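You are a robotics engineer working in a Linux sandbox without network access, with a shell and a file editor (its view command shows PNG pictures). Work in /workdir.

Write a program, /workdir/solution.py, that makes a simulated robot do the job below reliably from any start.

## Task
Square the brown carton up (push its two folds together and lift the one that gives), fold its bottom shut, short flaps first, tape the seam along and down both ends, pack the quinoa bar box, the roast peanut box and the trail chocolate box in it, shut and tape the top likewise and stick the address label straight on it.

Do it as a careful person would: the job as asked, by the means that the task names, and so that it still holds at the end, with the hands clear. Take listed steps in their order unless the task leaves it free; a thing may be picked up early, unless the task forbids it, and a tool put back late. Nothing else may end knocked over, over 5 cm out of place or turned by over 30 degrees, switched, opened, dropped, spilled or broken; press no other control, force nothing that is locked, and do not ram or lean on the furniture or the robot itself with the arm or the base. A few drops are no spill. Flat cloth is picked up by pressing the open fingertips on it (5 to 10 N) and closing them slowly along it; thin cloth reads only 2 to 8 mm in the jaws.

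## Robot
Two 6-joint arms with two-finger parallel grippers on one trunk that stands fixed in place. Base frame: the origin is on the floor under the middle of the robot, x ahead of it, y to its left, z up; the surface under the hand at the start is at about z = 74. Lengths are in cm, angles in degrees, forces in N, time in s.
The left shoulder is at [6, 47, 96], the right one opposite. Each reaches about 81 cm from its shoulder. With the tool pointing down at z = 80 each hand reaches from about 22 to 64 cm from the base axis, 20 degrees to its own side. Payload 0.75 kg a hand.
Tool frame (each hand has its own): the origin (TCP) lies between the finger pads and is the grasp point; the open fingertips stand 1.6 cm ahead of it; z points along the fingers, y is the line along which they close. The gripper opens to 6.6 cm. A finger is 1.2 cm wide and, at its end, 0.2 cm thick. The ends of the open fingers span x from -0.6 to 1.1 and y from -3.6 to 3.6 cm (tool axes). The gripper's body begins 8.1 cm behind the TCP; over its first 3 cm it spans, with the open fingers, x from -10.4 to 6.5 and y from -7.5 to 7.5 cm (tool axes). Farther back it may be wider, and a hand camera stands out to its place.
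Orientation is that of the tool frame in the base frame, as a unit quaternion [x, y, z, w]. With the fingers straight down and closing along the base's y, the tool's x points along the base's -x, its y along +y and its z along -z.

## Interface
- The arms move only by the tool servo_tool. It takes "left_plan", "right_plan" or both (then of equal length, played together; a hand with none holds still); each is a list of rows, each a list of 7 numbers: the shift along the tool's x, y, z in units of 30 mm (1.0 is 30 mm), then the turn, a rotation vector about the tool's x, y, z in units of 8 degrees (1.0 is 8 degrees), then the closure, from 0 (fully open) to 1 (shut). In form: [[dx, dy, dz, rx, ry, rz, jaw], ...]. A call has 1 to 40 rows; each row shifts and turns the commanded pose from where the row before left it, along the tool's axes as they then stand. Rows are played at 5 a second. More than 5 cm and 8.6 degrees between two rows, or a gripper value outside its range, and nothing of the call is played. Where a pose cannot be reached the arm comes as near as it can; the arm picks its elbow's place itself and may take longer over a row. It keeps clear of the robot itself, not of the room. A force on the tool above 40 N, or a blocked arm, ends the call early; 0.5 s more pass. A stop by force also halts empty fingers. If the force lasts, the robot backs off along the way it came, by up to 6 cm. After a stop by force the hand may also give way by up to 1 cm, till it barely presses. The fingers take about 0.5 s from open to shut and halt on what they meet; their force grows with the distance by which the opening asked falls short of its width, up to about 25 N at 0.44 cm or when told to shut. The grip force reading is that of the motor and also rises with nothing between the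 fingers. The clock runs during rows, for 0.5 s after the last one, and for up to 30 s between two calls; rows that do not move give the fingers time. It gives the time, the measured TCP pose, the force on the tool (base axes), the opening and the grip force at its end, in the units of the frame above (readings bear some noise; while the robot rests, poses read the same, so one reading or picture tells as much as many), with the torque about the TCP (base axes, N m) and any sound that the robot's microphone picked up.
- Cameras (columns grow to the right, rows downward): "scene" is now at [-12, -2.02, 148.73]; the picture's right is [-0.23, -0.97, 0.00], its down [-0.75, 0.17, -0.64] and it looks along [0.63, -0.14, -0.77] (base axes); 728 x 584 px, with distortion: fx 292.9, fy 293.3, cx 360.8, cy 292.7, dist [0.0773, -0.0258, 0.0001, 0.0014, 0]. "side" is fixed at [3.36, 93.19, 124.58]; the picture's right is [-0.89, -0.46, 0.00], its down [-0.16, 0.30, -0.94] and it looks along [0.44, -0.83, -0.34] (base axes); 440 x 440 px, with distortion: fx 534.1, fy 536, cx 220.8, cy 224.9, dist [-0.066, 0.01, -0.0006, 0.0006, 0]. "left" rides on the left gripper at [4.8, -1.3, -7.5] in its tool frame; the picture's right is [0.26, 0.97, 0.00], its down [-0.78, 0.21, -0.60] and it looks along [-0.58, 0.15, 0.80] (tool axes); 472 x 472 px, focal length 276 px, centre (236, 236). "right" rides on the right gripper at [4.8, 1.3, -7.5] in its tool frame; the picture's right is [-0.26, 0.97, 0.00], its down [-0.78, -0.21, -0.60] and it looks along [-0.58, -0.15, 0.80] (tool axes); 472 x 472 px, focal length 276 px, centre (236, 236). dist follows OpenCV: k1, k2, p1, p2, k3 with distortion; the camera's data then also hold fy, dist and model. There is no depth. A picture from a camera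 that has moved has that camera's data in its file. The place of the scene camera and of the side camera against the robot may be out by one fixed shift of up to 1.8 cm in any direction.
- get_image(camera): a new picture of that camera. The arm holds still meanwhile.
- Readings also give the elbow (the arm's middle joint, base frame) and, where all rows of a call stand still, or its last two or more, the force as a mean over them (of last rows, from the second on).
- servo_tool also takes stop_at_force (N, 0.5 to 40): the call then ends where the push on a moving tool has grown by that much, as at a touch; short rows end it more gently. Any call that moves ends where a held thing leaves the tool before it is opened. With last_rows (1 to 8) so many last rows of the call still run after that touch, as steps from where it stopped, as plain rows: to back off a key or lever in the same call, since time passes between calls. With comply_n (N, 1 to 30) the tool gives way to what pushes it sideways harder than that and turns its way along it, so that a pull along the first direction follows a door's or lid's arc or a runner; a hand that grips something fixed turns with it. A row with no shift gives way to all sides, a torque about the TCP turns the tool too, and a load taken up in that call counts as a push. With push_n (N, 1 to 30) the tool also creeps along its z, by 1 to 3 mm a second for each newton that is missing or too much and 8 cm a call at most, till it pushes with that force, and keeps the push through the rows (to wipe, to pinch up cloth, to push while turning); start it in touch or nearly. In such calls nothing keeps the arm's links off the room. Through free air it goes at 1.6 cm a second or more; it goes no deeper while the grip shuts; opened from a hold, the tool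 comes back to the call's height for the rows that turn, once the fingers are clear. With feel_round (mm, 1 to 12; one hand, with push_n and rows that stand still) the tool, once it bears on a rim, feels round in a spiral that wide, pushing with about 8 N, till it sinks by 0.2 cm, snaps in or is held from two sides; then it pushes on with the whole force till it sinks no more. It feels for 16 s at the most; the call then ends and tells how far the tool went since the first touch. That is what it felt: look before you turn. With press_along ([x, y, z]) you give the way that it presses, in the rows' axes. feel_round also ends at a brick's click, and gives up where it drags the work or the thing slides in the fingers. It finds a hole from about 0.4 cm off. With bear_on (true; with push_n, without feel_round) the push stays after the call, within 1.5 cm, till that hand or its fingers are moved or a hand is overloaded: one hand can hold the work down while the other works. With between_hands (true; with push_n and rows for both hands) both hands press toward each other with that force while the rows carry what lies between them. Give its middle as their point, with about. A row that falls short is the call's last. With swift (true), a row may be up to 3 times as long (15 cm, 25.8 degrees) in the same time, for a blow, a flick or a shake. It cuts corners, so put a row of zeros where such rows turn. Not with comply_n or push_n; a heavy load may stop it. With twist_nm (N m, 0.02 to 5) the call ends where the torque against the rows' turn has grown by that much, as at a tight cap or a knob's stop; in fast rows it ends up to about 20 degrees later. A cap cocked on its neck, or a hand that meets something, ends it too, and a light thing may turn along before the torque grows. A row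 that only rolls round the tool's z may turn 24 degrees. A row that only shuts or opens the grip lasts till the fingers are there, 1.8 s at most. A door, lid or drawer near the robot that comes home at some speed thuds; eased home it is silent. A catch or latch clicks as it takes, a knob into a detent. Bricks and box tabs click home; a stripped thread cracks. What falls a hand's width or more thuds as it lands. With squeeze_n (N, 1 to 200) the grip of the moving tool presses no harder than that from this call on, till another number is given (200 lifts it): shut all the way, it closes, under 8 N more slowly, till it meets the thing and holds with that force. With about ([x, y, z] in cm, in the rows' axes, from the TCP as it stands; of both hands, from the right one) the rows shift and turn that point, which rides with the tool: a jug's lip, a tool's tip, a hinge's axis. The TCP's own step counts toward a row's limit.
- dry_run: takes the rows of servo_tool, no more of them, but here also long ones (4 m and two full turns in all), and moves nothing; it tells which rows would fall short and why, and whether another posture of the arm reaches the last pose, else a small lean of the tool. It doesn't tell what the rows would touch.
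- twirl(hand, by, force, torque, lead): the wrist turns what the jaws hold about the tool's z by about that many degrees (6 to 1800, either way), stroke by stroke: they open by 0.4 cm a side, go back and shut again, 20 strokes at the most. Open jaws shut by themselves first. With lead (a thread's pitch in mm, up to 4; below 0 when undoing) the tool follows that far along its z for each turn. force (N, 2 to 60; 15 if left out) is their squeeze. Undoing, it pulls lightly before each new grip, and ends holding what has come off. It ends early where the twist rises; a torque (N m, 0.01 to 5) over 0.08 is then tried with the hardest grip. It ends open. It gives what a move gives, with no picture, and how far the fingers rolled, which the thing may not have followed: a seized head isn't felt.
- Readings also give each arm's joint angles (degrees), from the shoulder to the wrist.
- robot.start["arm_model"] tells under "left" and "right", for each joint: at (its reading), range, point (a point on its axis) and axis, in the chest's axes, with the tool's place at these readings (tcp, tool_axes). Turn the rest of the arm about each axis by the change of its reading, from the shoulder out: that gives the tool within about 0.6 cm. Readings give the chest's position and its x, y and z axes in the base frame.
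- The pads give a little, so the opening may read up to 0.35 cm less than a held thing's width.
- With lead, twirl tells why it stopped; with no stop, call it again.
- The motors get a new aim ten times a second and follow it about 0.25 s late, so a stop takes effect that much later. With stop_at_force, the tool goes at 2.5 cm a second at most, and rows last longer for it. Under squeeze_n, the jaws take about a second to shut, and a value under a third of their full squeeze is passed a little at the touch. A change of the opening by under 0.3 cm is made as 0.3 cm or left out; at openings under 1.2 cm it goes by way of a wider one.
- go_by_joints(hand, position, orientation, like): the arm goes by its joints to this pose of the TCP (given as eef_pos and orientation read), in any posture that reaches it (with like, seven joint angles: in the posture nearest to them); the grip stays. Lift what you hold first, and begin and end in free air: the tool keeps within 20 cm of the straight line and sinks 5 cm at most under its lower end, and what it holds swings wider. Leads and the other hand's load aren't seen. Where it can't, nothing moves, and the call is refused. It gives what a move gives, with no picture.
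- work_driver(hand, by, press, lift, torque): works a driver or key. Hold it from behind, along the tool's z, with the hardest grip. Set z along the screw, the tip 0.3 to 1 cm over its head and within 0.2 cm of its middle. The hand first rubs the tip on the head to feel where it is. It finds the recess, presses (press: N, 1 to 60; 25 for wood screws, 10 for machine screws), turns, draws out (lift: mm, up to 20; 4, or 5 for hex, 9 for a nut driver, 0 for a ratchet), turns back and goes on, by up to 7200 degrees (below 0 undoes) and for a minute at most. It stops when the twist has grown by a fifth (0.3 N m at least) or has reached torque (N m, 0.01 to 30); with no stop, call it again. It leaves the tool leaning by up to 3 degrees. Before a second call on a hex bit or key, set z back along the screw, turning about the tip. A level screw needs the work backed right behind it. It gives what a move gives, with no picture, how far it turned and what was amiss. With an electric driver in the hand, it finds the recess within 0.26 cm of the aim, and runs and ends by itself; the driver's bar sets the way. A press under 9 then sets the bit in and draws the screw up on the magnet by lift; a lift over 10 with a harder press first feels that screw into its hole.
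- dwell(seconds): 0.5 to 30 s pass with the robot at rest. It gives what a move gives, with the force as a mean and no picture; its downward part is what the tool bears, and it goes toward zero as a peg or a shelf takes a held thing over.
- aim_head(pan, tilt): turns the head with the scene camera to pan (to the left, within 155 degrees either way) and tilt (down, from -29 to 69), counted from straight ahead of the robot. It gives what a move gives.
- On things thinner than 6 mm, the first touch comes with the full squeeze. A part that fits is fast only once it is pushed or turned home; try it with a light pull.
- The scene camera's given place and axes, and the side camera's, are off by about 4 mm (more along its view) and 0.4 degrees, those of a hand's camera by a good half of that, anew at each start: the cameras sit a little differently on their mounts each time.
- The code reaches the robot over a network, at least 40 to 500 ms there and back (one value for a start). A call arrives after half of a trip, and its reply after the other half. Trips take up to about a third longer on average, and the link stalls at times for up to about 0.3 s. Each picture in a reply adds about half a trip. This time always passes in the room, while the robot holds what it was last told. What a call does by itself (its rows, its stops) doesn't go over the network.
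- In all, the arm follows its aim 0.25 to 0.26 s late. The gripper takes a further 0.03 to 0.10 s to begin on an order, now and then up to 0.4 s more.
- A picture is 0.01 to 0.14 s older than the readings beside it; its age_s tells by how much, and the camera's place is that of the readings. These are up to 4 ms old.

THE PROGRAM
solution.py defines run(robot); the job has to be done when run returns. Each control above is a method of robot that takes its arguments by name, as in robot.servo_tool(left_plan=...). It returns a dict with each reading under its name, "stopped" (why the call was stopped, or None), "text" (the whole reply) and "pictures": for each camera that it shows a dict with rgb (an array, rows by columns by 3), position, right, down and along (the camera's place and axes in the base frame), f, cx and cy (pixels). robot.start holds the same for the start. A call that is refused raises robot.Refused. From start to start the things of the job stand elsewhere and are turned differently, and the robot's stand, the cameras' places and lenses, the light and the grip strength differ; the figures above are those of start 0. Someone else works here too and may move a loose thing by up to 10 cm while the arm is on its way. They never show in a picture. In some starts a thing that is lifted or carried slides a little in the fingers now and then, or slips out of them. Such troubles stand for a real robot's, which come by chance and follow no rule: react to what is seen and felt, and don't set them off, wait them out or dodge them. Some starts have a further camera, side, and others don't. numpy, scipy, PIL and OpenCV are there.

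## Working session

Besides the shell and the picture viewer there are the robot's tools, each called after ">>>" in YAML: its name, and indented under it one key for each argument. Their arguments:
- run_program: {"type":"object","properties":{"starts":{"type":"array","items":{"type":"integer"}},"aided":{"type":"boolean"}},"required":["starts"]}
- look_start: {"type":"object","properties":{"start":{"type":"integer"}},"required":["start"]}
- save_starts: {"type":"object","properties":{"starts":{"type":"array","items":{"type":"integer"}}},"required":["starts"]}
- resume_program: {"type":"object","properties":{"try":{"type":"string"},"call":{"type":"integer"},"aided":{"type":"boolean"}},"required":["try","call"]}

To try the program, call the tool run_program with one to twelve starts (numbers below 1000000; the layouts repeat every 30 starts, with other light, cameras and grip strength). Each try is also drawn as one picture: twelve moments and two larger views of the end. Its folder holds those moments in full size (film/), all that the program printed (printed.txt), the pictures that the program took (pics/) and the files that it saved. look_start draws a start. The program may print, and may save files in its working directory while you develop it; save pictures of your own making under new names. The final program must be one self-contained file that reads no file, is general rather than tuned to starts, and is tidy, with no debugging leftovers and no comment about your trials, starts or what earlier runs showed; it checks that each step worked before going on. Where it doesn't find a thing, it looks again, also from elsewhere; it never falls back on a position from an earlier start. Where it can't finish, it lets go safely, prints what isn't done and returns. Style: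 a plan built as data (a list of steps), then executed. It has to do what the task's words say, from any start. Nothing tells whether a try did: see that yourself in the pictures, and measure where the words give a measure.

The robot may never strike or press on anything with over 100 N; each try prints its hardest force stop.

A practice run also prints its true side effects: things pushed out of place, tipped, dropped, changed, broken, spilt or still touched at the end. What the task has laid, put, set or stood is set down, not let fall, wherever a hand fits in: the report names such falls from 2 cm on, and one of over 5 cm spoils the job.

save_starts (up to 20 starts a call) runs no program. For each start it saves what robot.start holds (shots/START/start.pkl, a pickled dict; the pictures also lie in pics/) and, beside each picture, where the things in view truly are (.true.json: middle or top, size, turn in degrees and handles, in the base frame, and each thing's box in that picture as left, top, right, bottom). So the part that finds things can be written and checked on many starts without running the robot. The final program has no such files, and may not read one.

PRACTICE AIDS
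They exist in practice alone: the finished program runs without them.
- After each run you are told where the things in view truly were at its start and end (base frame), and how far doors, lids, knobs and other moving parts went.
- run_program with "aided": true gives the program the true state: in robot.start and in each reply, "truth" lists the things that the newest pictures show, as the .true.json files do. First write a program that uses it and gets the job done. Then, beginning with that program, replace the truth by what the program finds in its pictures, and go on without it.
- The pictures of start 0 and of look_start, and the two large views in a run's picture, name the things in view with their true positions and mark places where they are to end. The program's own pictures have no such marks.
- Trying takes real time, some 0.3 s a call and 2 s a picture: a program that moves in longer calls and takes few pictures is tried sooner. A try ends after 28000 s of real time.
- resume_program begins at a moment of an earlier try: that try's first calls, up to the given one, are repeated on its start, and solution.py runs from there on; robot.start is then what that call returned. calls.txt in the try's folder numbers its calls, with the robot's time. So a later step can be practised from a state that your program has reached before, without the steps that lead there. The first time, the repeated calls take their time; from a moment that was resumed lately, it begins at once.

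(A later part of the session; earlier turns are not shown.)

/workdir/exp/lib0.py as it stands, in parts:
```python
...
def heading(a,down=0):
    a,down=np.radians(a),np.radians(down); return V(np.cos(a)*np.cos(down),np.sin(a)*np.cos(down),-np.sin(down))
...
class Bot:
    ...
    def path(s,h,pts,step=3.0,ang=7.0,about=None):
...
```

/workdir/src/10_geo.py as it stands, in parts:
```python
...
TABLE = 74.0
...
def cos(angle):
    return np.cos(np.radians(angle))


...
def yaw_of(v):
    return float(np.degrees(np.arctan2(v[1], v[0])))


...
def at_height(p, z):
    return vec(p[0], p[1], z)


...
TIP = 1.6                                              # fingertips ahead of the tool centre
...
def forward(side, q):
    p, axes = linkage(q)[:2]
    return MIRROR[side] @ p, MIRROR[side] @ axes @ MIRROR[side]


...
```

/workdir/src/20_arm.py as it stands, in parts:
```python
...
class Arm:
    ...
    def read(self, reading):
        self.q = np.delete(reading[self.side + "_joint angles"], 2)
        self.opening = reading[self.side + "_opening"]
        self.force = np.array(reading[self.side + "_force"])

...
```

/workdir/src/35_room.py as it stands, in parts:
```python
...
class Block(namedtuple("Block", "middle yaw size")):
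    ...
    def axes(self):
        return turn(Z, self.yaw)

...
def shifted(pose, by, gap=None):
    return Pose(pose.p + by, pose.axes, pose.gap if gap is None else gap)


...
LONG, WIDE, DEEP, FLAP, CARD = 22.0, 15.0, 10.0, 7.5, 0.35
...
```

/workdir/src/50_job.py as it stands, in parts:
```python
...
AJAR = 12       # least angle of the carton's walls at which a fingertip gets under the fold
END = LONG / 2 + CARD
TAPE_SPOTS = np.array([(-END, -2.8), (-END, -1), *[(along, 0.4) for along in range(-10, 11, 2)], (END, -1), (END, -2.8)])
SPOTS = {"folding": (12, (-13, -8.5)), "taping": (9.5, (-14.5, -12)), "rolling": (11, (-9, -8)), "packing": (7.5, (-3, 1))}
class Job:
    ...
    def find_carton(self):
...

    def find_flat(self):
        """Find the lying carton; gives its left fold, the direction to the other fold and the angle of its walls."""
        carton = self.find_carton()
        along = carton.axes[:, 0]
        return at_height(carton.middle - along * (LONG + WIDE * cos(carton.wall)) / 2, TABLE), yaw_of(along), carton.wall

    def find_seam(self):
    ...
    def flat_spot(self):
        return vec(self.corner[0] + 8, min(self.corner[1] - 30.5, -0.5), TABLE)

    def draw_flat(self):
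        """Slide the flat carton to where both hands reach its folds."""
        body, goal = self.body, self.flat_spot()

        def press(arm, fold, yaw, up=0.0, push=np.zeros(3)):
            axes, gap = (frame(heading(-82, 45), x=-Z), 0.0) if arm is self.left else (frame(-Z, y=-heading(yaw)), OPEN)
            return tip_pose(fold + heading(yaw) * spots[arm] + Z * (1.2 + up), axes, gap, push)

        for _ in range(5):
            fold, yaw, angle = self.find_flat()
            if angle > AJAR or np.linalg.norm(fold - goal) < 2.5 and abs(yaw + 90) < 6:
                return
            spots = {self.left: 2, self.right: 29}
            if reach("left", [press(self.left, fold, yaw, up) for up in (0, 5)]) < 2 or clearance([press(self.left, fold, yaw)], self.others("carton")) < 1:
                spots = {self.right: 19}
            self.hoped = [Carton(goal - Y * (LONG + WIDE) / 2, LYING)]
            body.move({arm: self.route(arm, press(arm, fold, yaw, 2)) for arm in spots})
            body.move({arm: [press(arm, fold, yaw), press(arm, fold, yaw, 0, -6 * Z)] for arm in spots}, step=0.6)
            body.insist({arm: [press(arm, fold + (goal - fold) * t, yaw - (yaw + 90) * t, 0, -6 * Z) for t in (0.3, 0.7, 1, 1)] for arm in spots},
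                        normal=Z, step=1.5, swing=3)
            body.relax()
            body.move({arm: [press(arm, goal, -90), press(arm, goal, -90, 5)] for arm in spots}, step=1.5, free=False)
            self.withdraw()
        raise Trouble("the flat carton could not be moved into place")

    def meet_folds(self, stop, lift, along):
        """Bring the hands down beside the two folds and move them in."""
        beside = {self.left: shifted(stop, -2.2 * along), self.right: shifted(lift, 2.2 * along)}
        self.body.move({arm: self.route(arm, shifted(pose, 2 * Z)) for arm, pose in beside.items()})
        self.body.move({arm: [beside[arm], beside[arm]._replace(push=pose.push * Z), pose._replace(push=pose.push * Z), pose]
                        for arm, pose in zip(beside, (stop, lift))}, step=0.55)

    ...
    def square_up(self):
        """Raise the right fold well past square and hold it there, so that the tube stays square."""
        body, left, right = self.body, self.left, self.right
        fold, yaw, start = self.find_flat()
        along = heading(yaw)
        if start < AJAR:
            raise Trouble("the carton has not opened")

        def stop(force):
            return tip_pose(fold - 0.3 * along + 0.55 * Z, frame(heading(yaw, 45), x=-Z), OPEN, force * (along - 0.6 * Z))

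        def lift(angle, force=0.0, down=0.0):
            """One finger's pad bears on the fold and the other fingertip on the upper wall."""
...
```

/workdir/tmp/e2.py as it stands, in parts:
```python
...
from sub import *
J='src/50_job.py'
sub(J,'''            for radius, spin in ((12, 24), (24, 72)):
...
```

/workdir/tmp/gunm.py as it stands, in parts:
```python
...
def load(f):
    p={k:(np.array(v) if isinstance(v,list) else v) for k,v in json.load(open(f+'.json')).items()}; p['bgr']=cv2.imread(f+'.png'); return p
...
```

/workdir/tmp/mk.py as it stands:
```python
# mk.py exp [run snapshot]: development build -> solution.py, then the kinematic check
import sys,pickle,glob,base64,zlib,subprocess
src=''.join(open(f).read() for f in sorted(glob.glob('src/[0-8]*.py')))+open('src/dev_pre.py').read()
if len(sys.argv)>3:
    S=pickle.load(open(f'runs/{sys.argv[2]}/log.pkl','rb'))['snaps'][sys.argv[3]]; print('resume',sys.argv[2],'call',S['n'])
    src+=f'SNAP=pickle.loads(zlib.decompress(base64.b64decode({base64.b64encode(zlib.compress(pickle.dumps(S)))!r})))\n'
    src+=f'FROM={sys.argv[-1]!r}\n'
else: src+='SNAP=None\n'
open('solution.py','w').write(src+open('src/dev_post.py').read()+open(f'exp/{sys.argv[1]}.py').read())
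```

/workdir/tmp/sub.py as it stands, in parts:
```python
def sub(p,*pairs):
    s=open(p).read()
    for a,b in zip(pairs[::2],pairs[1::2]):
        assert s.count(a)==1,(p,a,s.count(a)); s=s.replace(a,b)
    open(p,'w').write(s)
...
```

```bash
cd /workdir && cat > tmp/f80b.py <<'E'
import pickle,sys,numpy as np,glob,os
np.set_printoptions(precision=1,suppress=True,linewidth=190)
exec(''.join(open(f).read() for f in sorted(glob.glob('src/[0-8]*.py'))))
for d in sorted(glob.glob('runs/0[5-8]*')):
    if not os.path.exists(d+'/log.pkl'): continue
    L=pickle.load(open(d+'/log.pkl','rb'))
    if 'end' not in L['snaps']: continue
    zero=L['snaps']['end']['arms'][0]['zero']; zr=L['snaps']['end']['arms'][1]['zero']
    for e in L['log']:
        g=e['goal']['left']; t=g[0]+g[1][:,2]*TIP
        if t[2]<74.7 and abs(g[1][2,2]+0.707)<0.02 and g[3][1]<-1:
            r=e['r']; q=np.delete(r['left_joint angles'],2); p,A=forward('left',q+zero)
            gr=e['goal']['right']; pr,Ar=forward('right',np.delete(r['right_joint angles'],2)+zr)
            print(d[5:],e['n'],e['k'][:5],'gap',g[2],'goal',t,'off',p+A[:,2]*TIP-t,'push',g[3],'F',np.array(r['left_force']),'| R off',pr+Ar[:,2]*TIP-gr[0]-gr[1][:,2]*TIP,np.array(r['right_force']),(r['stopped'] or '')[:20])
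E
python3 tmp/f80b.py | grep -v dwell | cut -c1-200
```

```text
058_start1 85 servo gap 6.6 goal [41.  -4.7 74.5] off [-0.4 -0.7  0.6] push [ -0.2 -12.    0. ] F [-0.4  9.9 -0.4] | R off [-0.3  0.4  0. ] [  2.3 -12.1   1.9] 
058_start1 87 servo gap 6.6 goal [41.  -4.7 74.5] off [-0.3 -0.7  0.7] push [ -0.2 -14.    0. ] F [ 0.2 12.7 -0.5] | R off [-0.  -0.7  0.1] [  2.9 -15.9  -0.8] 
058_start1 89 servo gap 6.6 goal [41.  -4.7 74.5] off [-0.3 -0.9  0.9] push [ -0.3 -18.    0. ] F [ 2.3 10.9 -2.1] | R off [-0.1  0.6  0.4] [  2.9 -11.4   2.4] 
058_start1 91 servo gap 6.6 goal [41.  -4.7 74.5] off [-0.1 -0.1  0.2] push [-0.1 -3.   0. ] F [-0.2  3.   8.8] | R off [-0.1  0.   0.1] [-0.7 -3.5  3.3] 
058_start7 79 servo gap 6.6 goal [41.  -0.  74.5] off [-0.1 -0.4  0.3] push [ -0.2 -12.    0. ] F [-0.2 11.5 -0.4] | R off [-0.3  0.2 -0. ] [  1.  -11.1  -1. ] 
058_start7 81 servo gap 6.6 goal [41.  -0.  74.5] off [-0.  -0.5  0.4] push [ -0.2 -14.    0. ] F [ 0.8 14.6  1.4] | R off [-0.1 -0.9  0. ] [  2.4 -16.6  -0.6] 
058_start7 83 servo gap 6.6 goal [41.  -0.  74.5] off [-0.  -0.6  0.5] push [ -0.3 -18.    0. ] F [ 1.6 14.6  1.7] | R off [-0.3  0.5  0.6] [  1.8 -12.2   4.8] 
058_start7 85 servo gap 6.6 goal [41.  -0.  74.5] off [0.  0.1 0.1] push [-0.1 -3.   0. ] F [-0.4  4.2  3.9] | R off [-0.2 -0.   0.2] [-2.5 -2.9  9.3] 
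059_start0 112 servo gap 6.6 goal [35.2 -4.5 74.5] off [-0.1 -0.5  0.4] push [  0. -12.   0.] F [-1.1 10.8 -0.2] | R off [-0.2  0.2 -0. ] [  0.9 -10.   -0.1] 
059_start0 114 servo gap 6.6 goal [35.2 -4.5 74.5] off [-2.1 -2.2  1. ] push [  0. -14.   0.] F [ 0.7 -1.4 -2.8] | R off [-0.7  1.8  0.1] [ 2.5 -1.  -4.1] 
059_start0 115 servo gap 6.6 goal [35.2 -4.5 74.5] off [-1.9 -1.7  0.8] push [ 0. -3.  0.] F [-0.1 -4.6  9. ] | R off [-1.   0.  -1.2] [1.7 0.  2.1] 
061_start0 112 servo gap 6.6 goal [35.2 -4.5 74.5] off [0.8 0.1 0.2] push [  0.  -12.   -8.4] F [-1.2 14.5 14.2] | R off [0.2 0.8 0.1] [-0.2 -6.9 -1.4] 
061_start0 114 servo gap 6.6 goal [35.2 -4.5 74.5] off [0.8 0.  0.2] push [  0.  -14.   -9.8] F [ 0.5 19.2 15.5] | R off [ 0.6 -0.2  0.5] [  0.6 -13.8  -0.9] 
061_start0 116 servo gap 6.6 goal [35.2 -4.5 74.5] off [0.8 0.1 0.2] push [  0.  -18.  -12.6] F [-0.2 21.1 16.9] | R off [ 0.9 -0.8  0.5] [  2.  -20.6   1.8] 
061_start0 118 servo gap 6.6 goal [35.2 -4.5 74.5] off [0.9 0.1 0.2] push [  0.  -22.  -15.4] F [-1.9 29.  22.4] | R off [ 1.  -1.6  0.7] [ -1.4 -27.1   5.2] 
062_start0 112 servo gap 0.0 goal [35.2 -4.7 74.2] off [ 0.4  0.2 -0.1] push [ 0. -7. -4.] F [-1.8  8.   3. ] | R off [0.1 0.1 0. ] [-2.5 -7.3  0.1] 
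062_start0 114 servo gap 0.0 goal [35.2 -4.7 74.2] off [ 0.3  0.2 -0.1] push [ 0. -7. -4.] F [-1.   8.7  1.1] | R off [ 0.3 -0.2  0.2] [-0.5 -6.6 -3.2] 
062_start0 116 servo gap 0.0 goal [35.2 -4.7 74.2] off [ 0.2  0.1 -0.1] push [  0. -11.  -4.] F [-0.6 13.5 -2.2] | R off [ 0.4 -0.2  0.3] [  0.8 -12.4  -2.2] 
062_start0 118 servo gap 0.0 goal [35.2 -4.7 74.2] off [0.3 0.  0. ] push [  0. -15.  -4.] F [-0.5 12.9 -2.1] | R off [ 0.5 -0.4  0.4] [  0.  -13.1  -1.8] 
062_start0 120 servo gap 0.0 goal [35.2 -4.7 74.2] off [ 0.3  0.1 -0. ] push [  0. -20.  -4.] F [-1.9 19.5 -2.8] | R off [ 0.6 -0.4  0.4] [  0.2 -17.5  -0.2] 
062_start0 122 servo gap 0.0 goal [35.2 -4.7 74.2] off [ 0.4  0.2 -0. ] push [  0. -20.  -4.] F [-2.5 25.  -3.8] | R off [ 0.9 -1.4  0.6] [ -0.2 -23.9   3.4] 
062_start0 124 servo gap 0.0 goal [35.2 -4.7 74.2] off [0.5 0.1 0. ] push [  0. -25.  -4.] F [ 0.6 -0.7 -0.4] | R off [ 1.2 -2.2  0.8] [-0.5 -0.1  0.6] stopped in row 3 (ri
063_start0 112 servo gap 0.0 goal [35.2 -4.7 74.2] off [-0.2 -0.1  0. ] push [ 0. -7. -4.] F [-0.9  7.8  1.5] | R off [-0.2  0.1  0.2] [ 0.9 -9.3  4.3] 
063_start0 114 servo gap 0.0 goal [35.2 -4.7 74.2] off [-0.2 -0.1  0. ] push [ 0. -7. -4.] F [-1.1  6.9  1. ] | R off [-0.2 -0.1 -0. ] [ 2.1 -7.8 -3. ] 
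063_start0 116 servo gap 0.0 goal [35.2 -4.7 74.2] off [-0.1 -0.1  0. ] push [  0. -11.  -4.] F [-0.1 10.3 -1.5] | R off [-0.3 -0.2 -0.1] [  1.6 -11.8  -2.6] 
064_start0 111 servo gap 0.0 goal [35.2 -4.7 74.2] off [ 0. -0.  0.] push [ 0. -8. -4.] F [-0.5  9.9  0. ] | R off [-0.2  0.2  0.2] [ 1.  -9.2  4.4] 
064_start0 113 servo gap 0.0 goal [35.2 -4.7 74.2] off [ 0.1 -0.2  0.2] push [  0. -20.  -4.] F [-0.3 17.5 -0.9] | R off [-0.1  0.   0.3] [  2.3 -16.9   3.2] 
064_start0 115 servo gap 0.0 goal [35.2 -4.7 74.2] off [-0.2 -0.1  0. ] push [ 0. -6. -4.] F [0.3 2.8 8. ] | R off [-0.1  0.   0.3] [ 1.  -4.8  0.6] 
064_start0 124 servo gap 6.6 goal [35.3 -4.3 74.5] off [-0.  -0.1  0.2] push [ 0.  -4.  -2.4] F [-1.6  4.9  3. ] | R off [ 0.3 -0.1  0. ] [-2.8 -2.3  1.9] 
064_start0 126 servo gap 6.6 goal [35.3 -4.3 74.5] off [ 0.2 -0.   0.2] push [ 0.  -4.  -2.4] F [-0.6  7.1  1.2] | R off [ 0.1 -0.4 -0. ] [-2.6 -6.3 18.1] 
069_start0 100 servo gap 0.0 goal [36.2 -5.5 74.2] off [0.7 0.9 0.1] push [ 0. -8. -4.] F [0.8 0.4 2.9] | R off [ 0.2 -1.6  0.2] [-1.7  0.8  0.3] stopped in row 12 (l
069_start0 110 servo gap 0.0 goal [36.2 -5.5 74.2] off [-0.3  0.  -0. ] push [ 0. -8. -4.] F [-1.5  9.3 -1.6] | R off [-0.1  0.2  0.2] [ 0.8 -7.5  4. ] 
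069_start0 111 servo gap 0.0 goal [36.2 -5.5 74.2] off [-0.2 -0.1  0. ] push [  0. -20.  -4.] F [ 0.3 18.4 -2.9] | R off [0.  0.1 0.2] [  2.3 -17.5   3. ] 
069_start0 112 servo gap 0.0 goal [36.2 -5.5 74.2] off [-0.4  0.  -0.1] push [ 0. -6. -4.] F [-0.3  5.2  8.5] | R off [0.  0.  0.3] [ 2.3 -4.8  2.4] 
069_start0 120 servo gap 6.6 goal [36.2 -5.2 74.5] off [ 0.  -0.4  0.3] push [-0.  -4.  -2.4] F [-1.5  4.   1. ] | R off [ 0.2 -0.1  0. ] [-2.5 -3.2  0.8] 
069_start0 121 servo gap 6.6 goal [36.2 -5.2 74.5] off [ 0.5 -0.2  0.3] push [-0.  -4.  -2.4] F [-1.4  6.8  1.3] | R off [-0.  -0.2  0. ] [-3.4 -6.1 18.8] 
073_start3 90 servo gap 0.0 goal [40.6 -0.8 74.2] off [-0.2 -0.3  0. ] push [ 0.5 -8.  -4. ] F [-2.7  7.5 -0.9] | R off [ 0.  -0.1  0.2] [ 0.2 -7.5  1.8] 
073_start3 91 servo gap 0.0 goal [40.6 -0.8 74.2] off [-0.1 -0.4  0.2] push [  1.1 -20.   -4. ] F [-2.  16.8 -2.3] | R off [ 0.2 -0.1  0.4] [  3.8 -16.    3.2] 
073_start3 92 servo gap 0.0 goal [40.6 -0.8 74.2] off [-0.2 -0.3 -0. ] push [ 0.3 -6.  -4. ] F [-1.3  3.6  6.9] | R off [0.1 0.  0.5] [-0.9 -5.4  2.2] 
073_start3 100 servo gap 6.6 goal [41.  -0.8 74.5] off [-0.1 -0.4  0.2] push [ 0.2 -4.  -2.4] F [-1.   3.1  1.8] | R off [ 0.1 -0.2  0. ] [-3.1 -1.7  0.9] 
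073_start3 101 servo gap 6.6 goal [41.  -0.8 74.5] off [ 0.5 -0.   0.2] push [ 0.2 -4.  -2.4] F [-2.1  7.8  1.4] | R off [ 0.1 -0.4  0.1] [-4.6 -6.8 18.1] 
076_start1 97 servo gap 0.0 goal [41.2 -4.6 74.2] off [-0.1 -0.1  0.2] push [-0.7 -8.  -4. ] F [ 0.2  7.3 -0.1] | R off [-0.1  0.3  0.2] [-0.3 -7.4  0.3] 
076_start1 98 servo gap 0.0 goal [41.2 -4.6 74.2] off [-0.1 -0.4  0.4] push [ -1.7 -19.9  -4. ] F [ 1.  17.3 -0.2] | R off [-0.1  0.2  0.3] [  0.4 -15.5   1.7] 
076_start1 99 servo gap 0.0 goal [41.2 -4.6 74.2] off [-0.3 -0.2  0. ] push [-0.5 -6.  -4. ] F [-0.3  4.   7.7] | R off [0.2 0.2 0.3] [-0.5 -3.9 -1.3] 
076_start1 107 servo gap 6.6 goal [41.3 -4.3 74.5] off [ 0.1 -0.4  0.3] push [-0.4 -4.  -2.4] F [-2.1  6.1  2.9] | R off [ 0.2 -0.2  0.1] [-3.  -2.8  1.7] 
076_start1 108 servo gap 6.6 goal [41.3 -4.3 74.5] off [ 0.2 -0.3  0.2] push [-0.4 -4.  -2.4] F [-2.5  7.2  2.8] | R off [-0.1 -0.5 -0. ] [-2.  -6.4 18.2] 
080_start6 117 servo gap 0.0 goal [36.1 -5.4 74.2] off [0.6 1.5 0.3] push [-0.3 -8.  -4. ] F [ 0.3 -1.  -0.1] | R off [-0.1 -0.8  0.2] [-0.8  1.   1.9] stopped in row 11 (l
080_start6 127 servo gap 0.0 goal [36.1 -5.3 74.2] off [0.7 1.1 0.3] push [-0.3 -8.  -4. ] F [ 1.5 -2.  -0.7] | R off [ 0.2 -1.3  0.2] [-2.4  2.   1.6] stopped in row 11 (l
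080_start6 137 servo gap 0.0 goal [36.1 -5.5 74.2] off [0.5 1.1 0.7] push [-0.3 -8.  -4. ] F [ 0.  -1.1  0.3] | R off [ 0.  -1.9  0.2] [-1.2  1.1  0.6] stopped in row 11 (l
080_start6 147 servo gap 0.0 goal [36.1 -5.4 74.2] off [0.6 1.6 0.3] push [-0.3 -8.  -4. ] F [ 0.9 -1.9 -0.6] | R off [ 0.  -1.3  0.2] [-1.5  1.8  2.4] stopped in row 10 (l
```

```bash
cd /workdir && cat tmp/sub.py && cat > tmp/e1.py <<'E'
import sys; sys.path.insert(0,'tmp')
from sub import *
sub('src/50_job.py',
'''        """Bring the hands down beside the two folds and move them in."""
        beside = {self.left: shifted(stop, -2.2 * along), self.right: shifted(lift, 2.2 * along)}
''','''        """Bring the hands down beside the two folds; the right one slides the carton up to the left one."""
        beside = {self.left: shifted(stop, 0 * along), self.right: shifted(lift, 2 * LEEWAY * along)}
''',
'''        fold, yaw, angle = self.find_flat()
        along = heading(yaw)
        if angle > AJAR:
''','''        fold, yaw, angle = self.find_flat(LEEWAY)
        along = heading(yaw)
        if angle > AJAR:
''',
'''        fold, yaw, start = self.find_flat()
''','''        fold, yaw, start = self.find_flat(LEEWAY)
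''',
'''    def find_flat(self):
        """Find the lying carton; gives its left fold, the direction to the other fold and the angle of its walls."""
        carton = self.find_carton()
        along = carton.axes[:, 0]
        return at_height(carton.middle - along * (LONG + WIDE * cos(carton.wall)) / 2, TABLE), yaw_of(along), carton.wall
''','''    def find_flat(self, beyond=0.0):
        """Find the lying carton; gives a spot at or beyond its left fold, the direction to the other fold and the angle of its walls."""
        carton = self.find_carton()
        along, half = carton.axes[:, 0], (LONG + WIDE * cos(carton.wall)) / 2
        return at_height(carton.middle - along * (half + beyond), TABLE), yaw_of(along), carton.wall
''',
'''END = LONG / 2 + CARD
''','''LEEWAY = 2.0    # how far beside the lying carton the fingertips come down
END = LONG / 2 + CARD
''')
E
python3 tmp/e1.py; cat tmp/fall.sh; sed -n 283,300p src/50_job.py
```

```text
def sub(p,*pairs):
    s=open(p).read()
    for a,b in zip(pairs[::2],pairs[1::2]):
        assert s.count(a)==1,(p,a,s.count(a)); s=s.replace(a,b)
    open(p,'w').write(s)
def cut(p,a,b,new):
    s=open(p).read(); i=s.index(a); j=s.index(b,i) if b else len(s); open(p,'w').write(s[:i]+new+s[j:])
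export OMP_NUM_THREADS=1; for s in ${@:-0 1 2 3 4 5 6 7 8 9 10 11}; do echo $s; done | xargs -P2 -I{} sh -c 'echo "{}: $(python3 tmp/fake.py {} 2>&1 | cut -c1-400 | tail -4)"'
        middle = at_height(rim + heading(yaw) * along + heading(yaw + 90) * 1.3, TABLE + floor + box.size[2] / 2)
        down = Pose(middle + spin @ (grip.p - box.middle), spin @ grip.axes, 0.0)
        over = shifted(down, Z * (rim[2] + 5 - down.p[2]))
        body.go(arm, *self.route(arm, over, self.ceiling() + 1))
        body.go(arm, shifted(down, 3 * Z), step=1.2)
        body.go(arm, shifted(down, 0.2 * Z), step=0.6, free=False)
        del self.things[name], self.put_back[arm]
        body.go(arm, Pose(gap=box.size[1] + 0.6), Pose(), free=False)
        body.go(arm, shifted(down, 3 * Z, arm.gap), over._replace(gap=arm.gap), step=1.5, free=False)
        if not self.is_packed(name):
            raise Trouble(f"the {name} is not in the carton")

    def is_packed(self, name):
        """Look into the carton from above with the left hand."""
        arm, (rim, yaw) = self.left, self.carton.seam
        over = Pose(rim + 5 * Z + 1.3 * heading(yaw + 90), frame(heading(yaw + 90, 78), y=heading(yaw + 180)), arm.gap)
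        if np.linalg.norm(arm.pose.p - over.p) > 5:
            self.body.go(arm, *self.route(arm, over))
```

```bash
cd /workdir && cat > tmp/e2.py <<'E'
import sys; sys.path.insert(0,'tmp')
from sub import *
sub('src/50_job.py','min(self.corner[1] - 30.5, -0.5)','min(self.corner[1] - 32, -2)','shifted(stop, 0 * along)','shifted(stop, -0.1 * along)')
E
python3 tmp/e2.py; python3 tmp/mk.py diag; time sh tmp/fall.sh; python3 tmp/mk.py diag 080_start6 5
```

```text
1: end at call 560 26 stick_label 
0: end at call 537 26 stick_label 
2: end at call 538 26 stick_label 
3: end at call 537 26 stick_label 
4: end at call 536 26 stick_label 
5: end at call 543 26 stick_label 
6: end at call 543 26 stick_label 
7: end at call 537 26 stick_label 
8: end at call 530 26 stick_label 
9: end at call 541 26 stick_label 
10: end at call 538 26 stick_label 
11: end at call 534 26 stick_label 
resume 080_start6 call 104
real	0m52.074s
user	1m37.685s
sys	0m1.030s
```

>>> resume_program:
  try: "080_start6"
  call: 104
  aided: true

```text
start 6: the program ran to its end; ended at 1828 s after 541 calls; force stops 0; side effects: none; picture: runs/081_start6/film.png
truly, at the start (base frame, cm): quinoa bar box middle [37.7, -6.4, 75.9], turned 12.0 degrees; brown carton inside top [38.8, -23.6, 81.8], turned -100.0 degrees; roast peanut box middle [38.4, 2.3, 76.0], turned 4.0 degrees; trail chocolate box middle [48.2, -4.1, 75.5], turned -84.0 degrees; address label middle [59.4, -0.7, 81.5], turned -120.0 degrees; brown carton back bottom flap middle [31.7, -37.5, 75.1], turned to 0.0 degrees (shut 90.0, open 0.0); brown carton right bottom flap middle [31.5, -41.1, 74.4], turned to -0.0 degrees (shut 90.0, open 0.0); brown carton back wall middle [40.5, -39.1, 75.1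], turned to 178.0 degrees (shut 90.0, open 0.0); brown carton front bottom flap middle [34.4, -22.8, 74.2], turned to 0.0 degrees (shut 90.0, open 0.0); brown carton left bottom flap middle [35.4, -19.4, 74.8], turned to 0.0 degrees (shut 90.0, open 0.0); brown carton left wall middle [43.8, -20.9, 74.8], turned to 2.0 degrees (shut 90.0, open 0.0); brown carton back top flap middle [49.2, -40.7, 75.1], turned to 0.0 degrees (shut 90.0, open 0.0); brown carton front top flap middle [51.9, -26.0, 74.2], turned to 0.0 degrees (shut 90.0, open 0.0); brown carton left top flap middle [52.2, -22.4, 74.8], turned to 0.0 degrees (shut 90.0, open 0.0); label feeder middle [61.7, -2.0, 77.7], turned -120.0 degrees
truly, at the end (base frame, cm): brown carton middle [36.4, 1.3, 79.2], turned -14.0 degrees; quinoa bar box middle [32.1, -6.9, 76.5], turned -103.0 degrees; brown carton inside top [34.6, -6.1, 74.8], turned -14.0 degrees; roast peanut box middle [31.5, 18.7, 76.0], turned -90.0 degrees; trail chocolate box middle [51.0, 19.6, 75.5], turned -89.0 degrees; address label middle [59.4, -0.7, 81.5], turned -120.0 degrees; red tape gun middle [56.2, -67.3, 76.9], turned 10.0 degrees
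truly, parts that move: brown carton back bottom flap turns from 90 (shut) to 0 (open) degrees: 0 at the start, -18.9 to 90.4 on the way, 90.1 at the end; brown carton right bottom flap turns from 90 (shut) to 0 (open) degrees: -0 at the start, -0 to 148 on the way, 89.8 at the end; brown carton back wall turns from 90 (shut) to 0 (open) degrees: 178 at the start, 45 to 178 on the way, 92.6 at the end; brown carton front bottom flap turns from 90 (shut) to 0 (open) degrees: 0 at the start, -19.1 to 90.4 on the way, 90.1 at the end; brown carton left bottom flap turns from 90 (shut) to 0 (open) degrees: 0 at the start, 0 to 143.9 on the way, 89.8 at the end; brown carton left wall turns from 90 (shut) to 0 (open) degrees: 2 at the start, 2 to 135 on the way, 87.4 at the end; brown carton back top flap turns from 90 (shut) to 0 (open) degrees: 0 at the start, -86 to 4.8 on the way, -50.5 at the end; brown carton front top flap turns from 90 (shut) to 0 (open) degrees: 0 at the start, -16.2 to 12.3 on the way, -5.7 at the end
#325 13 check_tape TROUBLE the tape has gaps
#396 13 check_tape TROUBLE the tape has gaps
#464 13 check_tape TROUBLE the tape has gaps
#578 15 bend TROUBLE a flap has sprung back
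#617 17 pack TROUBLE the left arm cannot reach that far
#619 17 pack TROUBLE the move was stopped: stopped in row 1 (left hand): the held thing left the tool; the commanded pose is now the measured one
#626 17 pack TROUBLE the left arm cannot reach that far
#633 17 pack TROUBLE the left arm cannot reach that far
#639 17 pack TROUBLE the left arm cannot reach that far
GAVE UP pack the roast peanut box the left arm cannot reach that far
end at call 645 17 pack
```

```bash
cd /workdir; cat tmp/brief.sh; cut -c1-210 runs/081_start6/notes.txt | head -150
```

```text
# brief.sh RUN: notes without repeated carton sightings
awk '{k=$2=="carton"?"c":"o"; if (k=="c" && p=="c" && substr($1,2)-n<2) {n=substr($1,2); next} if ($2!="--") {p=k; n=substr($1,2)} print}' runs/$1/notes.txt | grep -v "carton.*90. 90. 90. 90" | sed -e 's/  */ /g' | cut -c1-${2:-150}
#104 -- 5 square the carton up
#105 carton [ 41.9 -32.7  74.5] yaw -102 wall 1 q 0.50 [] 
#114 carton [ 35.5 -25.6  74.5] yaw -94 wall 1 q 0.51 [] 
#115 carton [ 35.5 -25.6  74.5] yaw -94 wall 1 q 0.50 [] 
#120   hold L lag[-0.2  0.1 -0.3] F[-0.  5. 13.] R lag[-0.1  0.  -0.4] F[-1. -6.  4.] T [36.3, -15.9, 74.2] -93.0 0 lw=59
#125 carton [ 35.7 -23.2  77.5] yaw -94 wall 24 q 0.49 [] T [36.3, -15.8, 74.2] -93.0 0
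#129   hold L lag[-0.6  0.1 -0.5] F[0. 8. 2.] R lag[-0.   0.2 -0. ] F[-4. -6. 20.] T [36.6, -14.3, 74.2] -94.0 0 lw=87
#133   hold L lag[-0.2  0.1  0.1] F[ 4. -2. -3.] R lag[ 0.1  0.4 -0. ] F[-5. -7. 15.] T [36.7, -14.4, 74.2] -94.0 0 rw=135 lw=135
#137 carton [ 36.5 -14.6  81.8] yaw -94 wall 89 q 0.54 [] T [36.6, -14.6, 74.2] -94.0 0
#137 -- 6 stand it bottom up
#138 carton [ 36.5 -14.7  81.8] yaw -94 wall 89 q 0.53 [] T [36.6, -14.6, 74.2] -94.0 0
#147 carton [34.5 -2.8 86.5] yaw 173 wall 92 q 0.45 [ 4. 12. -3.  4.] T [35.0, 5.5, 86.6] 175.0 90
#147 -- 7 splay the bottom's long flaps
#148 carton [34.6 -2.8 86.5] yaw 173 wall 91 q 0.43 [ 4. 11. -4.  4.] T [35.0, 5.5, 86.6] 175.0 90
#149 carton [34.5 -2.9 86.5] yaw 173 wall 92 q 0.42 [ 2. 13. -3.  4.] T [35.0, 5.5, 86.6] 175.0 90
#149 carton [34.5 -2.9 86.5] yaw 173 wall 92 q 0.42 [ 2. 13. -3.  4.] T [35.0, 5.5, 86.6] 175.0 90
#154   hold L lag[0.7 0.3 0.1] F[ 3. -7. -1.] R lag[ 0.5 -0.1 -0.2] F[4. 7. 1.] T [34.4, 5.2, 87.0] 172.0 91 bb=-19 fb=-19 rw=92 lw=92
#160 carton [34.4 -2.  86.5] yaw 172 wall 87 q 0.41 [-9. -8. -3.  2.] T [35.1, 5.9, 86.6] 173.0 90 fb=-8
#160 carton [34.4 -2.  86.5] yaw 172 wall 87 q 0.41 [-9. -8. -3.  2.] T [35.1, 5.9, 86.6] 173.0 90 fb=-8
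#160 -- 8 fold the bottom's right short flap
#161 carton [34.4 -2.  86.5] yaw 172 wall 87 q 0.41 [-8. -8. -3.  3.] T [35.1, 5.9, 86.6] 173.0 90 fb=-8
#161 carton [34.4 -2.  86.5] yaw 172 wall 87 q 0.41 [-8. -8. -3.  3.] T [35.1, 5.9, 86.6] 173.0 90 fb=-8
#169 carton [ 39.8 -12.5  86.5] yaw 92 wall 88 q 0.56 [-8. -9. 83. -4.] T [47.3, -11.9, 86.6] 93.0 90 lw=88
#170 carton [ 39.8 -12.5  86.5] yaw 91 wall 88 q 0.53 [ -8.  -9. -30.  -4.] T [47.3, -11.9, 86.6] 93.0 90 lw=88
#182   hold L lag[-0.2 -0.2  0.4] F[ 1. -2.  1.] R lag[0.2 0.  0.3] F[-1. -1.  4.] T [47.3, -11.6, 86.6] 93.0 90 lb=93 lw=90 rw=90 bb=-8 fb=-8
#186 carton [ 39.8 -12.4  86.5] yaw 91 wall 90 q 0.64 [-8. -9.  6. 57.] T [47.3, -11.6, 86.6] 93.0 90 lw=90 lb=55
#186 -- 9 fold the bottom's left short flap
#187 carton [ 39.8 -12.4  86.5] yaw 91 wall 90 q 0.61 [-8. -9. 90. 57.] T [47.3, -11.6, 86.6] 93.0 90 lw=90 lb=55
#188 carton [ 39.8 -12.4  86.5] yaw 91 wall 90 q 0.63 [-8. -9.  6. 57.] T [47.3, -11.6, 86.6] 93.0 90 lw=90 lb=55
#200   hold L lag[-0.4  0.4 -1.8] F[-4.  2. 20.] R lag[0.  0.1 0.2] F[ 2. -3. -1.] T [46.1, -11.8, 86.6] 100.0 90 rb=70 lw=83 lb=55 rw=83 fb=-8 bb=-14 ft=3
#204 carton [ 37.4 -12.3  86.5] yaw 94 wall 86 q 0.62 [-6. -8. 49. 56.] T [44.9, -11.7, 86.6] 95.0 90 lw=86 lb=55
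#204 -- 10 press the bottom's short flaps down
#205 carton [ 37.4 -12.4  86.5] yaw 94 wall 86 q 0.63 [-7. -8. 48. 57.] T [44.9, -11.7, 86.6] 95.0 90 lw=86 lb=55
#206 carton [ 37.4 -12.4  86.5] yaw 94 wall 86 q 0.62 [-6. -9. 46. 57.] T [44.9, -11.7, 86.6] 95.0 90 lw=86 lb=55
#217   hold L lag[-0.1 -0.1  0.2] F[-3.  1.  1.] R lag[-0.1  0.1  0. ] F[-4.  2.  3.] T [44.8, -11.5, 86.6] 95.0 90 rb=147 lb=143 rw=89 lw=89 fb=-8 bb=-8
#221 carton [ 37.2 -12.4  86.5] yaw 93 wall 89 q 0.66 [-8. -8. 80. 90.] T [44.8, -11.4, 86.6] 95.0 90 lw=89 lb=87
#221 -- 11 turn the carton for taping the bottom
#222 carton [ 37.3 -12.4  86.5] yaw 93 wall 89 q 0.68 [-7. -8. 80. 89.] T [44.8, -11.4, 86.6] 95.0 90 lw=89 lb=87
#230 carton [ 37.2 -14.2  86.5] yaw 136 wall 88 q 0.59 [-8. -8. 24. 92.] T [42.4, -8.1, 86.6] 137.0 90 bb=-8
#230 -- 12 fold the bottom's long flaps
#231 carton [ 37.3 -14.2  86.5] yaw 136 wall 88 q 0.61 [-8. -9. 24. 92.] T [42.4, -8.1, 86.6] 137.0 90 bb=-8
#254   hold L lag[ 0.5  0.  -0.6] F[ 4. -4. 18.] R lag[ 0.2  0.1 -0. ] F[0. 1. 3.] 
#258 carton [ 37.9 -14.3  86.5] yaw 138 wall 88 q 0.61 [ 54.  52. -31.  93.] T [42.9, -8.1, 86.6] 139.0 90
#258 -- 13 tape the bottom
#259 carton [ 37.9 -14.3  86.5] yaw 138 wall 88 q 0.61 [ 54.  52. -31.  93.] T [42.9, -8.1, 86.6] 139.0 90
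#260 carton [ 37.9 -14.3  86.5] yaw 138 wall 88 q 0.60 [ 54.  52. -30.  93.] T [42.9, -8.1, 86.6] 139.0 90
#263 carton [ 37.6 -14.6  86.5] yaw 138 wall 87 q 0.41 [90. 90. 90. 90.] 
#272    (-13.8, 3.0, -25.0, -90.0)  roller [-15.8  -0.2   3.4] true [-15.6   0.6   3.9] [-6. -0. -6.] 2.19 
#273    gauge [-0.3  0.6  1.7] q 12
#273 carton [ 37.5 -14.7  86.5] yaw 138 wall 87 q 0.43 [90. 90. 90. 90.] 
#274    (-13.3, -4.2, -25.0, -90.0)  roller [-15.6  -0.2  -3.9] true [-14.8  -0.9  -3.5] [ 1.  0. -2.] 2.19 
#275    (-11.3, -4.2, -25.0, -90.0, 0.0)  roller [-13.5  -0.2  -4. ] true [-12.7  -0.8  -3.7] [ 7.  0. -4.] 2.19 
#276    (-11.3, -4.2, -25.0, -90.0, 7.0)  roller [-12.6  -0.2  -4.2] true [-12.   -0.9  -3.9] [10. -3. -3.] 2.19 rip
#277    (-11.3, -0.5, -25.0, -90.0, 0.0)  roller [-13.7  -0.2  -0.3] true [-13.   -1.4  -0.1] [ 0.  0. -8.] 2.19 
#278    (-13.8, 3.0, -25.0, -90.0)  roller [-15.9  -0.3   3.5] true [-15.3  -1.4   3.6] [-6.  0. -6.] 2.19 
#279    gauge [ 0.7  0.2 -0.3] q 12
#279 carton [ 37.5 -14.7  86.5] yaw 138 wall 87 q 0.41 [90. 90. 90. 90.] 
#280    (-13.3, -4.2, -25.0, -90.0)  roller [-15.7  -0.3  -3.7] true [-15.1  -1.   -3.7] [-0. -0. -2.] 2.19 
#281    (-11.3, -4.2, -25.0, -90.0, 0.0)  roller [-13.6  -0.4  -4.2] true [-12.7  -1.2  -3.8] [ 8. -0. -4.] 2.19 
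#282    (-11.3, -4.2, -25.0, -90.0, 9.0)  roller [-12.4  -0.3  -4.3] true [-12.   -0.9  -4.3] [ 7. -4. -4.] 2.22 rip
#283    (-11.3, -0.5, -25.0, -90.0, 0.0)  roller [-13.5  -0.1  -0.3] true [-12.7  -1.9  -0.3] [ 0.  1. -6.] 2.19 
#284    (-11.8, 1.8, -12.5, -90.0)  roller [-13.9  -0.2   2. ] true [-12.9  -2.    2. ] [ 6.  2. -3.] 2.19 
#286    (-10.2, 0.8, 0.0, 0.0, 0.0)  roller [-10.4  -0.2   2.4] true [-9.4 -1.9  2.2] [ 5.  2. -3.] 2.19 
#287    gauge [ 1.  -0.5 -0.9] q 10
#287 carton [ 37.6 -14.7  86.5] yaw 138 wall 87 q 0.39 [90. 90. 90. 90.] 
#289    (-10.2, 0.8, 0.0, 0.0, 0.0)  roller [-10.3   0.1   2.4] true [-9.4 -0.6  2.2] [-4. -1. -6.] 2.19 
#290    (-10.2, 0.0, 0.0, 0.0, 12.0)  roller [-10.3  -0.1   1.3] true [-9.1 -0.8  1.3] [ 5.  0. 13.] 2.21 snap, rip
#291    (-10.2, 0.0, 0.0, 0.0, 12.0)  roller [-10.4  -0.1   1.3] true [-9.2 -0.6  1.2] [ 3. -1. 14.] 2.21 
#292    (-7.6, 0.0, 2.7, 0.0, 12.0)  roller [-8.   0.4  1.1] true [-6.9 -0.2  1.2] [4. 1. 6.] 2.19 rip, rip
#293    (-5.2, 0.0, 5.5, 0.0, 12.0)  roller [-5.2  0.1  0.8] true [-3.9 -0.4  1.2] [4. 1. 4.] 2.19 rip
#294    (-2.8, 0.0, 8.3, 0.0, 12.0)  roller [-2.9 -0.   0.7] true [-1.8 -0.6  1.2] [4. 3. 1.] 2.19 rip
#296    gauge [ 0.2 -0.2 -0.3] q 11
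#296 carton [ 37.7 -14.7  86.5] yaw 138 wall 88 q 0.51 [90. 90. 90. 90.] 
#297    (-0.3, 0.0, 12.6, 0.0, 12.0)  roller [-0.5 -0.3  0.8] true [ 0.7 -0.7  1.2] [-1. -3.  1.] 2.19 rip, rip
#298    (2.3, 0.0, 17.1, 0.0, 12.0)  roller [ 2.6 -0.1  0.7] true [ 3.8 -0.3  1.2] [ 0. -1.  3.] 2.19 rip
#299    (4.9, 0.0, 22.9, 0.0, 12.0)  roller [ 4.7 -0.2  0.7] true [ 5.9 -0.1  1.1] [-1. -4.  1.] 2.19 rip
#300    (7.5, 0.0, 31.2, 0.0, 12.0)  roller [ 7.5 -0.1  0.8] true [ 8.5 -0.1  1.2] [ 0. -4.  1.] 2.19 rip, rip
#301    (10.1, 0.0, 39.3, 0.0, 12.0)  roller [10.4 -0.   0.8] true [11.5  0.1  1.2] [ 0. -5. -0.] 2.19 rip
#302    (12.5, 0.0, 50.0) 0.5 roller [13.1 -0.1  1.6] true [14.5  0.1  1.7] [ 2. -5. -6.] 2.19 
#304    (12.2, 0.0, 56.0, 90.0) 0.5 roller [14.  -0.1 -0. ] true [15.4  0.1  0. ] [-0.  7. -3.] 2.19 
#305    (11.8, -1.9, 62.0, 90.0) 0.5 roller [13.9 -0.5 -0.9] true [15.3 -0.4 -0.9] [ 0.  1. -2.] 2.19 
#306    (11.3, -1.9, 62.0, 90.0, 0.0) 0.5 roller [11.8 -0.4 -1.5] true [13.3 -0.2 -1.6] [ 0. -6. -4.] 2.19 
#307    (11.3, -1.9, 62.0, 90.0, 7.0) 0.5 roller [11.2 -0.2 -1.6] true [13.1 -0.1 -2.4] [-3. -1. -4.] 2.27 rip
#308    (11.3, -5.7, 62.0, 90.0, 0.0) 0.5 roller [12.  -0.2 -5.8] true [14.4 -0.2 -7.2] [-0. -2. -4.] 2.32 rip
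#309    (11.8, -4.0, 36.0, 90.0) 0.5 roller [12.3  0.1 -4.2] true [15.  -0.1 -4.5] [ 0. -5. -5.] 2.32 
#310    (11.8, -4.0, 36.0, 90.0) 0.5 roller [12.2  0.  -4. ] true [14.9 -0.1 -4.4] [-0. -4. -5.] 2.34 snap
#311    (0.0, 8.0, 10.0) 0.5 roller [-0.5  0.2  9.4] true [ 1.9 -0.4 10. ] [ 0. -0. -6.] 2.3 
#321 carton [ 37.7 -14.5  86.5] yaw 138 wall 87 q 0.49 [90. 90. 90. 90.] 
#322 taped [0 0 1 1 0 1 1 1 1 1 1 1 1]
#324 taped [1 0]
#325 TROUBLE the tape has gaps [('dev', 'steps(job, int(FROM) if SNAP else 0)'), ('steps', 't = carry_out(job, actions)'), ('carry_out', 'action(job, *arguments)')] L lag[ 0.   0.  -0.3] F[3. 0. 1.] R lag[-0.1 
#331 carton [ 37.7 -14.5  86.5] yaw 138 wall 87 q 0.50 [90. 90. 90. 90.] T [42.8, -8.3, 86.6] 139.0 90
#332 carton [ 37.7 -14.5  86.5] yaw 138 wall 87 q 0.50 [90. 90. 90. 90.] T [42.8, -8.3, 86.6] 139.0 90
#335 carton [ 37.6 -15.1  86.5] yaw 138 wall 87 q 0.37 [90. 90. 90. 90.] T [42.7, -8.9, 86.6] 139.0 90 rb=90 bb=90 fb=90 rw=88 lb=90 lw=88 bt=4
#344    (-13.8, 3.0, -25.0, -90.0)  roller [-15.8  -0.2   3.4] true [-15.4  -0.8   3.5] [-2.  1. -6.] 2.19 
#345    gauge [0.1 0.7 0.3] q 13
#345 carton [ 37.5 -15.2  86.5] yaw 138 wall 87 q 0.38 [90. 90. 90. 90.] 
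#346    (-13.3, -4.2, -25.0, -90.0)  roller [-15.2  -0.3  -3.9] true [-14.4  -1.3  -3.7] [ 2. -0. -2.] 2.19 
#347    (-11.3, -4.2, -25.0, -90.0, 0.0)  roller [-13.3  -0.2  -3.9] true [-12.5  -1.1  -3.6] [ 7.  1. -3.] 2.19 
#348    (-11.3, -4.2, -25.0, -90.0, 7.0)  roller [-12.8  -0.3  -4.1] true [-12.1  -1.1  -3.9] [ 6. -3. -4.] 2.21 rip
#349    (-11.3, -0.5, -25.0, -90.0, 0.0)  roller [-13.5  -0.3  -0.3] true [-12.6  -1.3   0. ] [ 1. -0. -7.] 2.19 
#350    (-13.8, 3.0, -25.0, -90.0)  roller [-15.9  -0.2   3.5] true [-15.   -1.2   3.8] [-6. -0. -8.] 2.19 
#351    gauge [ 0.7  0.4 -0.2] q 12
#351 carton [ 37.5 -15.2  86.5] yaw 138 wall 87 q 0.40 [90. 90. 90. 90.] 
#352    (-13.3, -4.2, -25.0, -90.0)  roller [-15.3  -0.3  -3.7] true [-14.5  -0.8  -3.5] [ 1. -0. -2.] 2.19 
#353    (-11.3, -4.2, -25.0, -90.0, 0.0)  roller [-13.3  -0.3  -4. ] true [-12.6  -1.   -3.8] [ 8.  0. -3.] 2.19 
#354    (-11.3, -4.2, -25.0, -90.0, 9.0)  roller [-12.1  -0.4  -4.3] true [-12.1  -1.3  -4.6] [ 9. -3. -3.] 2.26 rip
#355    (-11.3, -0.5, -25.0, -90.0, 0.0)  roller [-13.5  -0.3  -0.2] true [-12.8  -1.1  -0.3] [ 4. -0. -5.] 2.21 rip, rip
#356    (-11.8, 1.8, -12.5, -90.0)  roller [-13.7  -0.3   2. ] true [-12.9  -0.9   1.9] [ 7.  1. -2.] 2.19 
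#358    (-10.2, 0.8, 0.0, 0.0, 0.0)  roller [-10.4  -0.1   2.2] true [-9.5 -0.9  2.1] [ 5.  2. -2.] 2.19 
#359    gauge [ 0.6 -0.1  0.1] q 11
#359 carton [ 37.5 -15.2  86.5] yaw 138 wall 87 q 0.36 [90. 90. 90. 90.] 
#361    (-10.2, 0.8, 0.0, 0.0, 0.0)  roller [-10.1  -0.1   2.2] true [-9.1 -0.7  2. ] [ 4.  2. -4.] 2.19 
#362    (-10.2, 0.0, 0.0, 0.0, 12.0)  roller [-10.3   0.1   1.3] true [-9.2 -0.5  1.1] [ 2.  1. 10.] 2.19 rip
#363    (-10.2, 0.0, 0.0, 0.0, 12.0)  roller [-10.3   0.1   1.3] true [-9.2 -0.5  1.1] [ 3.  2. 10.] 2.19 
#364    (-7.6, 0.0, 2.7, 0.0, 12.0)  roller [-8.1  0.5  1. ] true [-6.8 -0.2  1.2] [4. 2. 5.] 2.19 rip, rip
#365    (-5.2, 0.0, 5.5, 0.0, 12.0)  roller [-5.2  0.2  0.7] true [-4.1 -0.2  1.2] [3. 2. 4.] 2.19 rip
#366    (-2.8, 0.0, 8.3, 0.0, 12.0)  roller [-2.9 -0.   0.8] true [-1.6 -0.6  1.2] [4. 2. 4.] 2.19 rip, rip
#368    gauge [ 0.1 -0.4 -0.2] q 11
#368 carton [ 37.7 -15.1  86.5] yaw 138 wall 87 q 0.46 [90. 90. 90. 90.] 
#369    (-0.3, 0.0, 12.6, 0.0, 12.0)  roller [-0.4 -0.3  0.8] true [ 0.8 -0.9  1.2] [-0. -4.  2.] 2.19 rip
#370    (2.3, 0.0, 17.1, 0.0, 12.0)  roller [ 2.2 -0.2  0.7] true [ 3.4 -0.5  1.2] [-1. -3.  3.] 2.19 rip
#371    (4.9, 0.0, 22.9, 0.0, 12.0)  roller [ 4.9 -0.1  0.8] true [ 6.  -0.1  1.1] [ 0. -4.  1.] 2.19 rip, rip
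#372    (7.5, 0.0, 31.2, 0.0, 12.0)  roller [ 7.8 -0.   0.8] true [9.  0.  1.2] [-0. -4.  2.] 2.19 rip
#373    (10.1, 0.0, 39.3, 0.0, 12.0)  roller [10.2 -0.2  0.8] true [11.7 -0.3  1.1] [ 2. -4. -1.] 2.19 rip
#374    (12.5, 0.0, 50.0) 0.5 roller [13.  -0.1  1.7] true [14.4  0.1  1.9] [ 1. -6. -6.] 2.19 
#376    (12.2, 0.0, 56.0, 90.0) 0.5 roller [13.9 -0.1  0.4] true [15.5  0.1  0.4] [-1.  6. -4.] 2.19 
#377    (11.8, -1.9, 62.0, 90.0) 0.5 roller [13.8 -0.4 -1.1] true [15.2 -0.3 -1.1] [ 0. -2. -3.] 2.19 
#378    (11.3, -1.9, 62.0, 90.0, 0.0) 0.5 roller [11.9 -0.3 -1.3] true [13.3 -0.2 -1.3] [ 1. -6. -5.] 2.19 
#379    (11.3, -1.9, 62.0, 90.0, 7.0) 0.5 roller [11.3 -0.2 -1.5] true [13.2 -0.4 -2.1] [-3. -3. -4.] 2.22 rip
#380    (11.3, -5.7, 62.0, 90.0, 0.0) 0.5 roller [11.8 -0.4 -5.9] true [14.2 -0.4 -7.1] [ 1. -3. -5.] 2.27 rip
#381    (11.8, -4.0, 36.0, 90.0) 0.5 roller [12.4 -0.1 -4.1] true [14.8 -0.  -4.2] [ 0. -5. -5.] 2.27 snap
#382    (0.0, 8.0, 10.0) 0.5 roller [-0.5  0.1  9.4] true [ 1.9 -0.4 10.1] [ 0.  1. -8.] 2.27 
#392 carton [ 37.9 -14.7  86.5] yaw 138 wall 87 q 0.48 [90. 90. 90. 90.] 
#393 taped [1 1 1 1 1 0 1 1 1 1 1 1 1]
#395 taped [1 1]
#396 TROUBLE the tape has gaps [('dev', 'steps(job, int(FROM) if SNAP else 0)'), ('steps', 't = carry_out(job, actions)'), ('carry_out', 'action(job, *arguments)')] L lag[ 0.2  0.3 -0.8] F[ 3. -1.  1.] R lag[-0
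#403 carton [ 37.9 -14.7  86.5] yaw 138 wall 87 q 0.50 [90. 90. 90. 90.] T [42.9, -8.5, 86.6] 139.0 90
#404 carton [ 37.9 -14.7  86.5] yaw 138 wall 87 q 0.49 [90. 90. 90. 90.] T [42.9, -8.5, 86.6] 139.0 90
#407 carton [ 37.7 -15.2  86.5] yaw 138 wall 87 q 0.38 [90. 90. 90. 90.] T [42.8, -9.0, 86.6] 139.0 90 rb=90 bb=90 fb=90 rw=88 lb=90 lw=88 bt=4
#416    (-13.8, 3.0, -25.0, -90.0)  roller [-15.7  -0.4   3.7] true [-15.4  -1.5   4.1] [-4. -1. -6.] 2.19 
#417    gauge [-0.3  0.5 -0.2] q 12
#417 carton [ 37.8 -15.2  86.5] yaw 138 wall 87 q 0.41 [90. 90. 90. 90.] 
#418    (-13.3, -4.2, -25.0, -90.0)  roller [-15.3  -0.3  -4.1] true [-14.6  -1.3  -3.8] [ 4.  0. -3.] 2.19 
#419    (-11.3, -4.2, -25.0, -90.0, 0.0)  roller [-13.1  -0.4  -3.8] true [-12.5  -1.3  -3.6] [ 8.  1. -4.] 2.19 
#420    (-11.3, -4.2, -25.0, -90.0, 7.0)  roller [-12.6  -0.4  -3.8] true [-12.   -1.4  -3.6] [ 9. -1. -4.] 2.19 
#421    (-11.3, -4.2, -25.0, -90.0, 9.0)  roller [-12.1  -0.5  -3.8] true [-11.9  -1.5  -4. ] [ 6. -2. -4.] 2.26 rip
#422    (-11.3, -0.5, -25.0, -90.0, 0.0)  roller [-13.4  -0.4  -0.1] true [-13.   -1.3  -0.3] [ 1.  0. -6.] 2.19 rip, rip
#423    (-11.8, 1.8, -12.5, -90.0)  roller [-13.5  -0.3   2. ] true [-13.   -1.3   2. ] [ 5.  1. -4.] 2.19 
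#425    (-10.2, 0.8, 0.0, 0.0, 0.0)  roller [-10.5  -0.    2.4] true [-9.7 -1.   2.3] [ 5.  1. -2.] 2.19 
```

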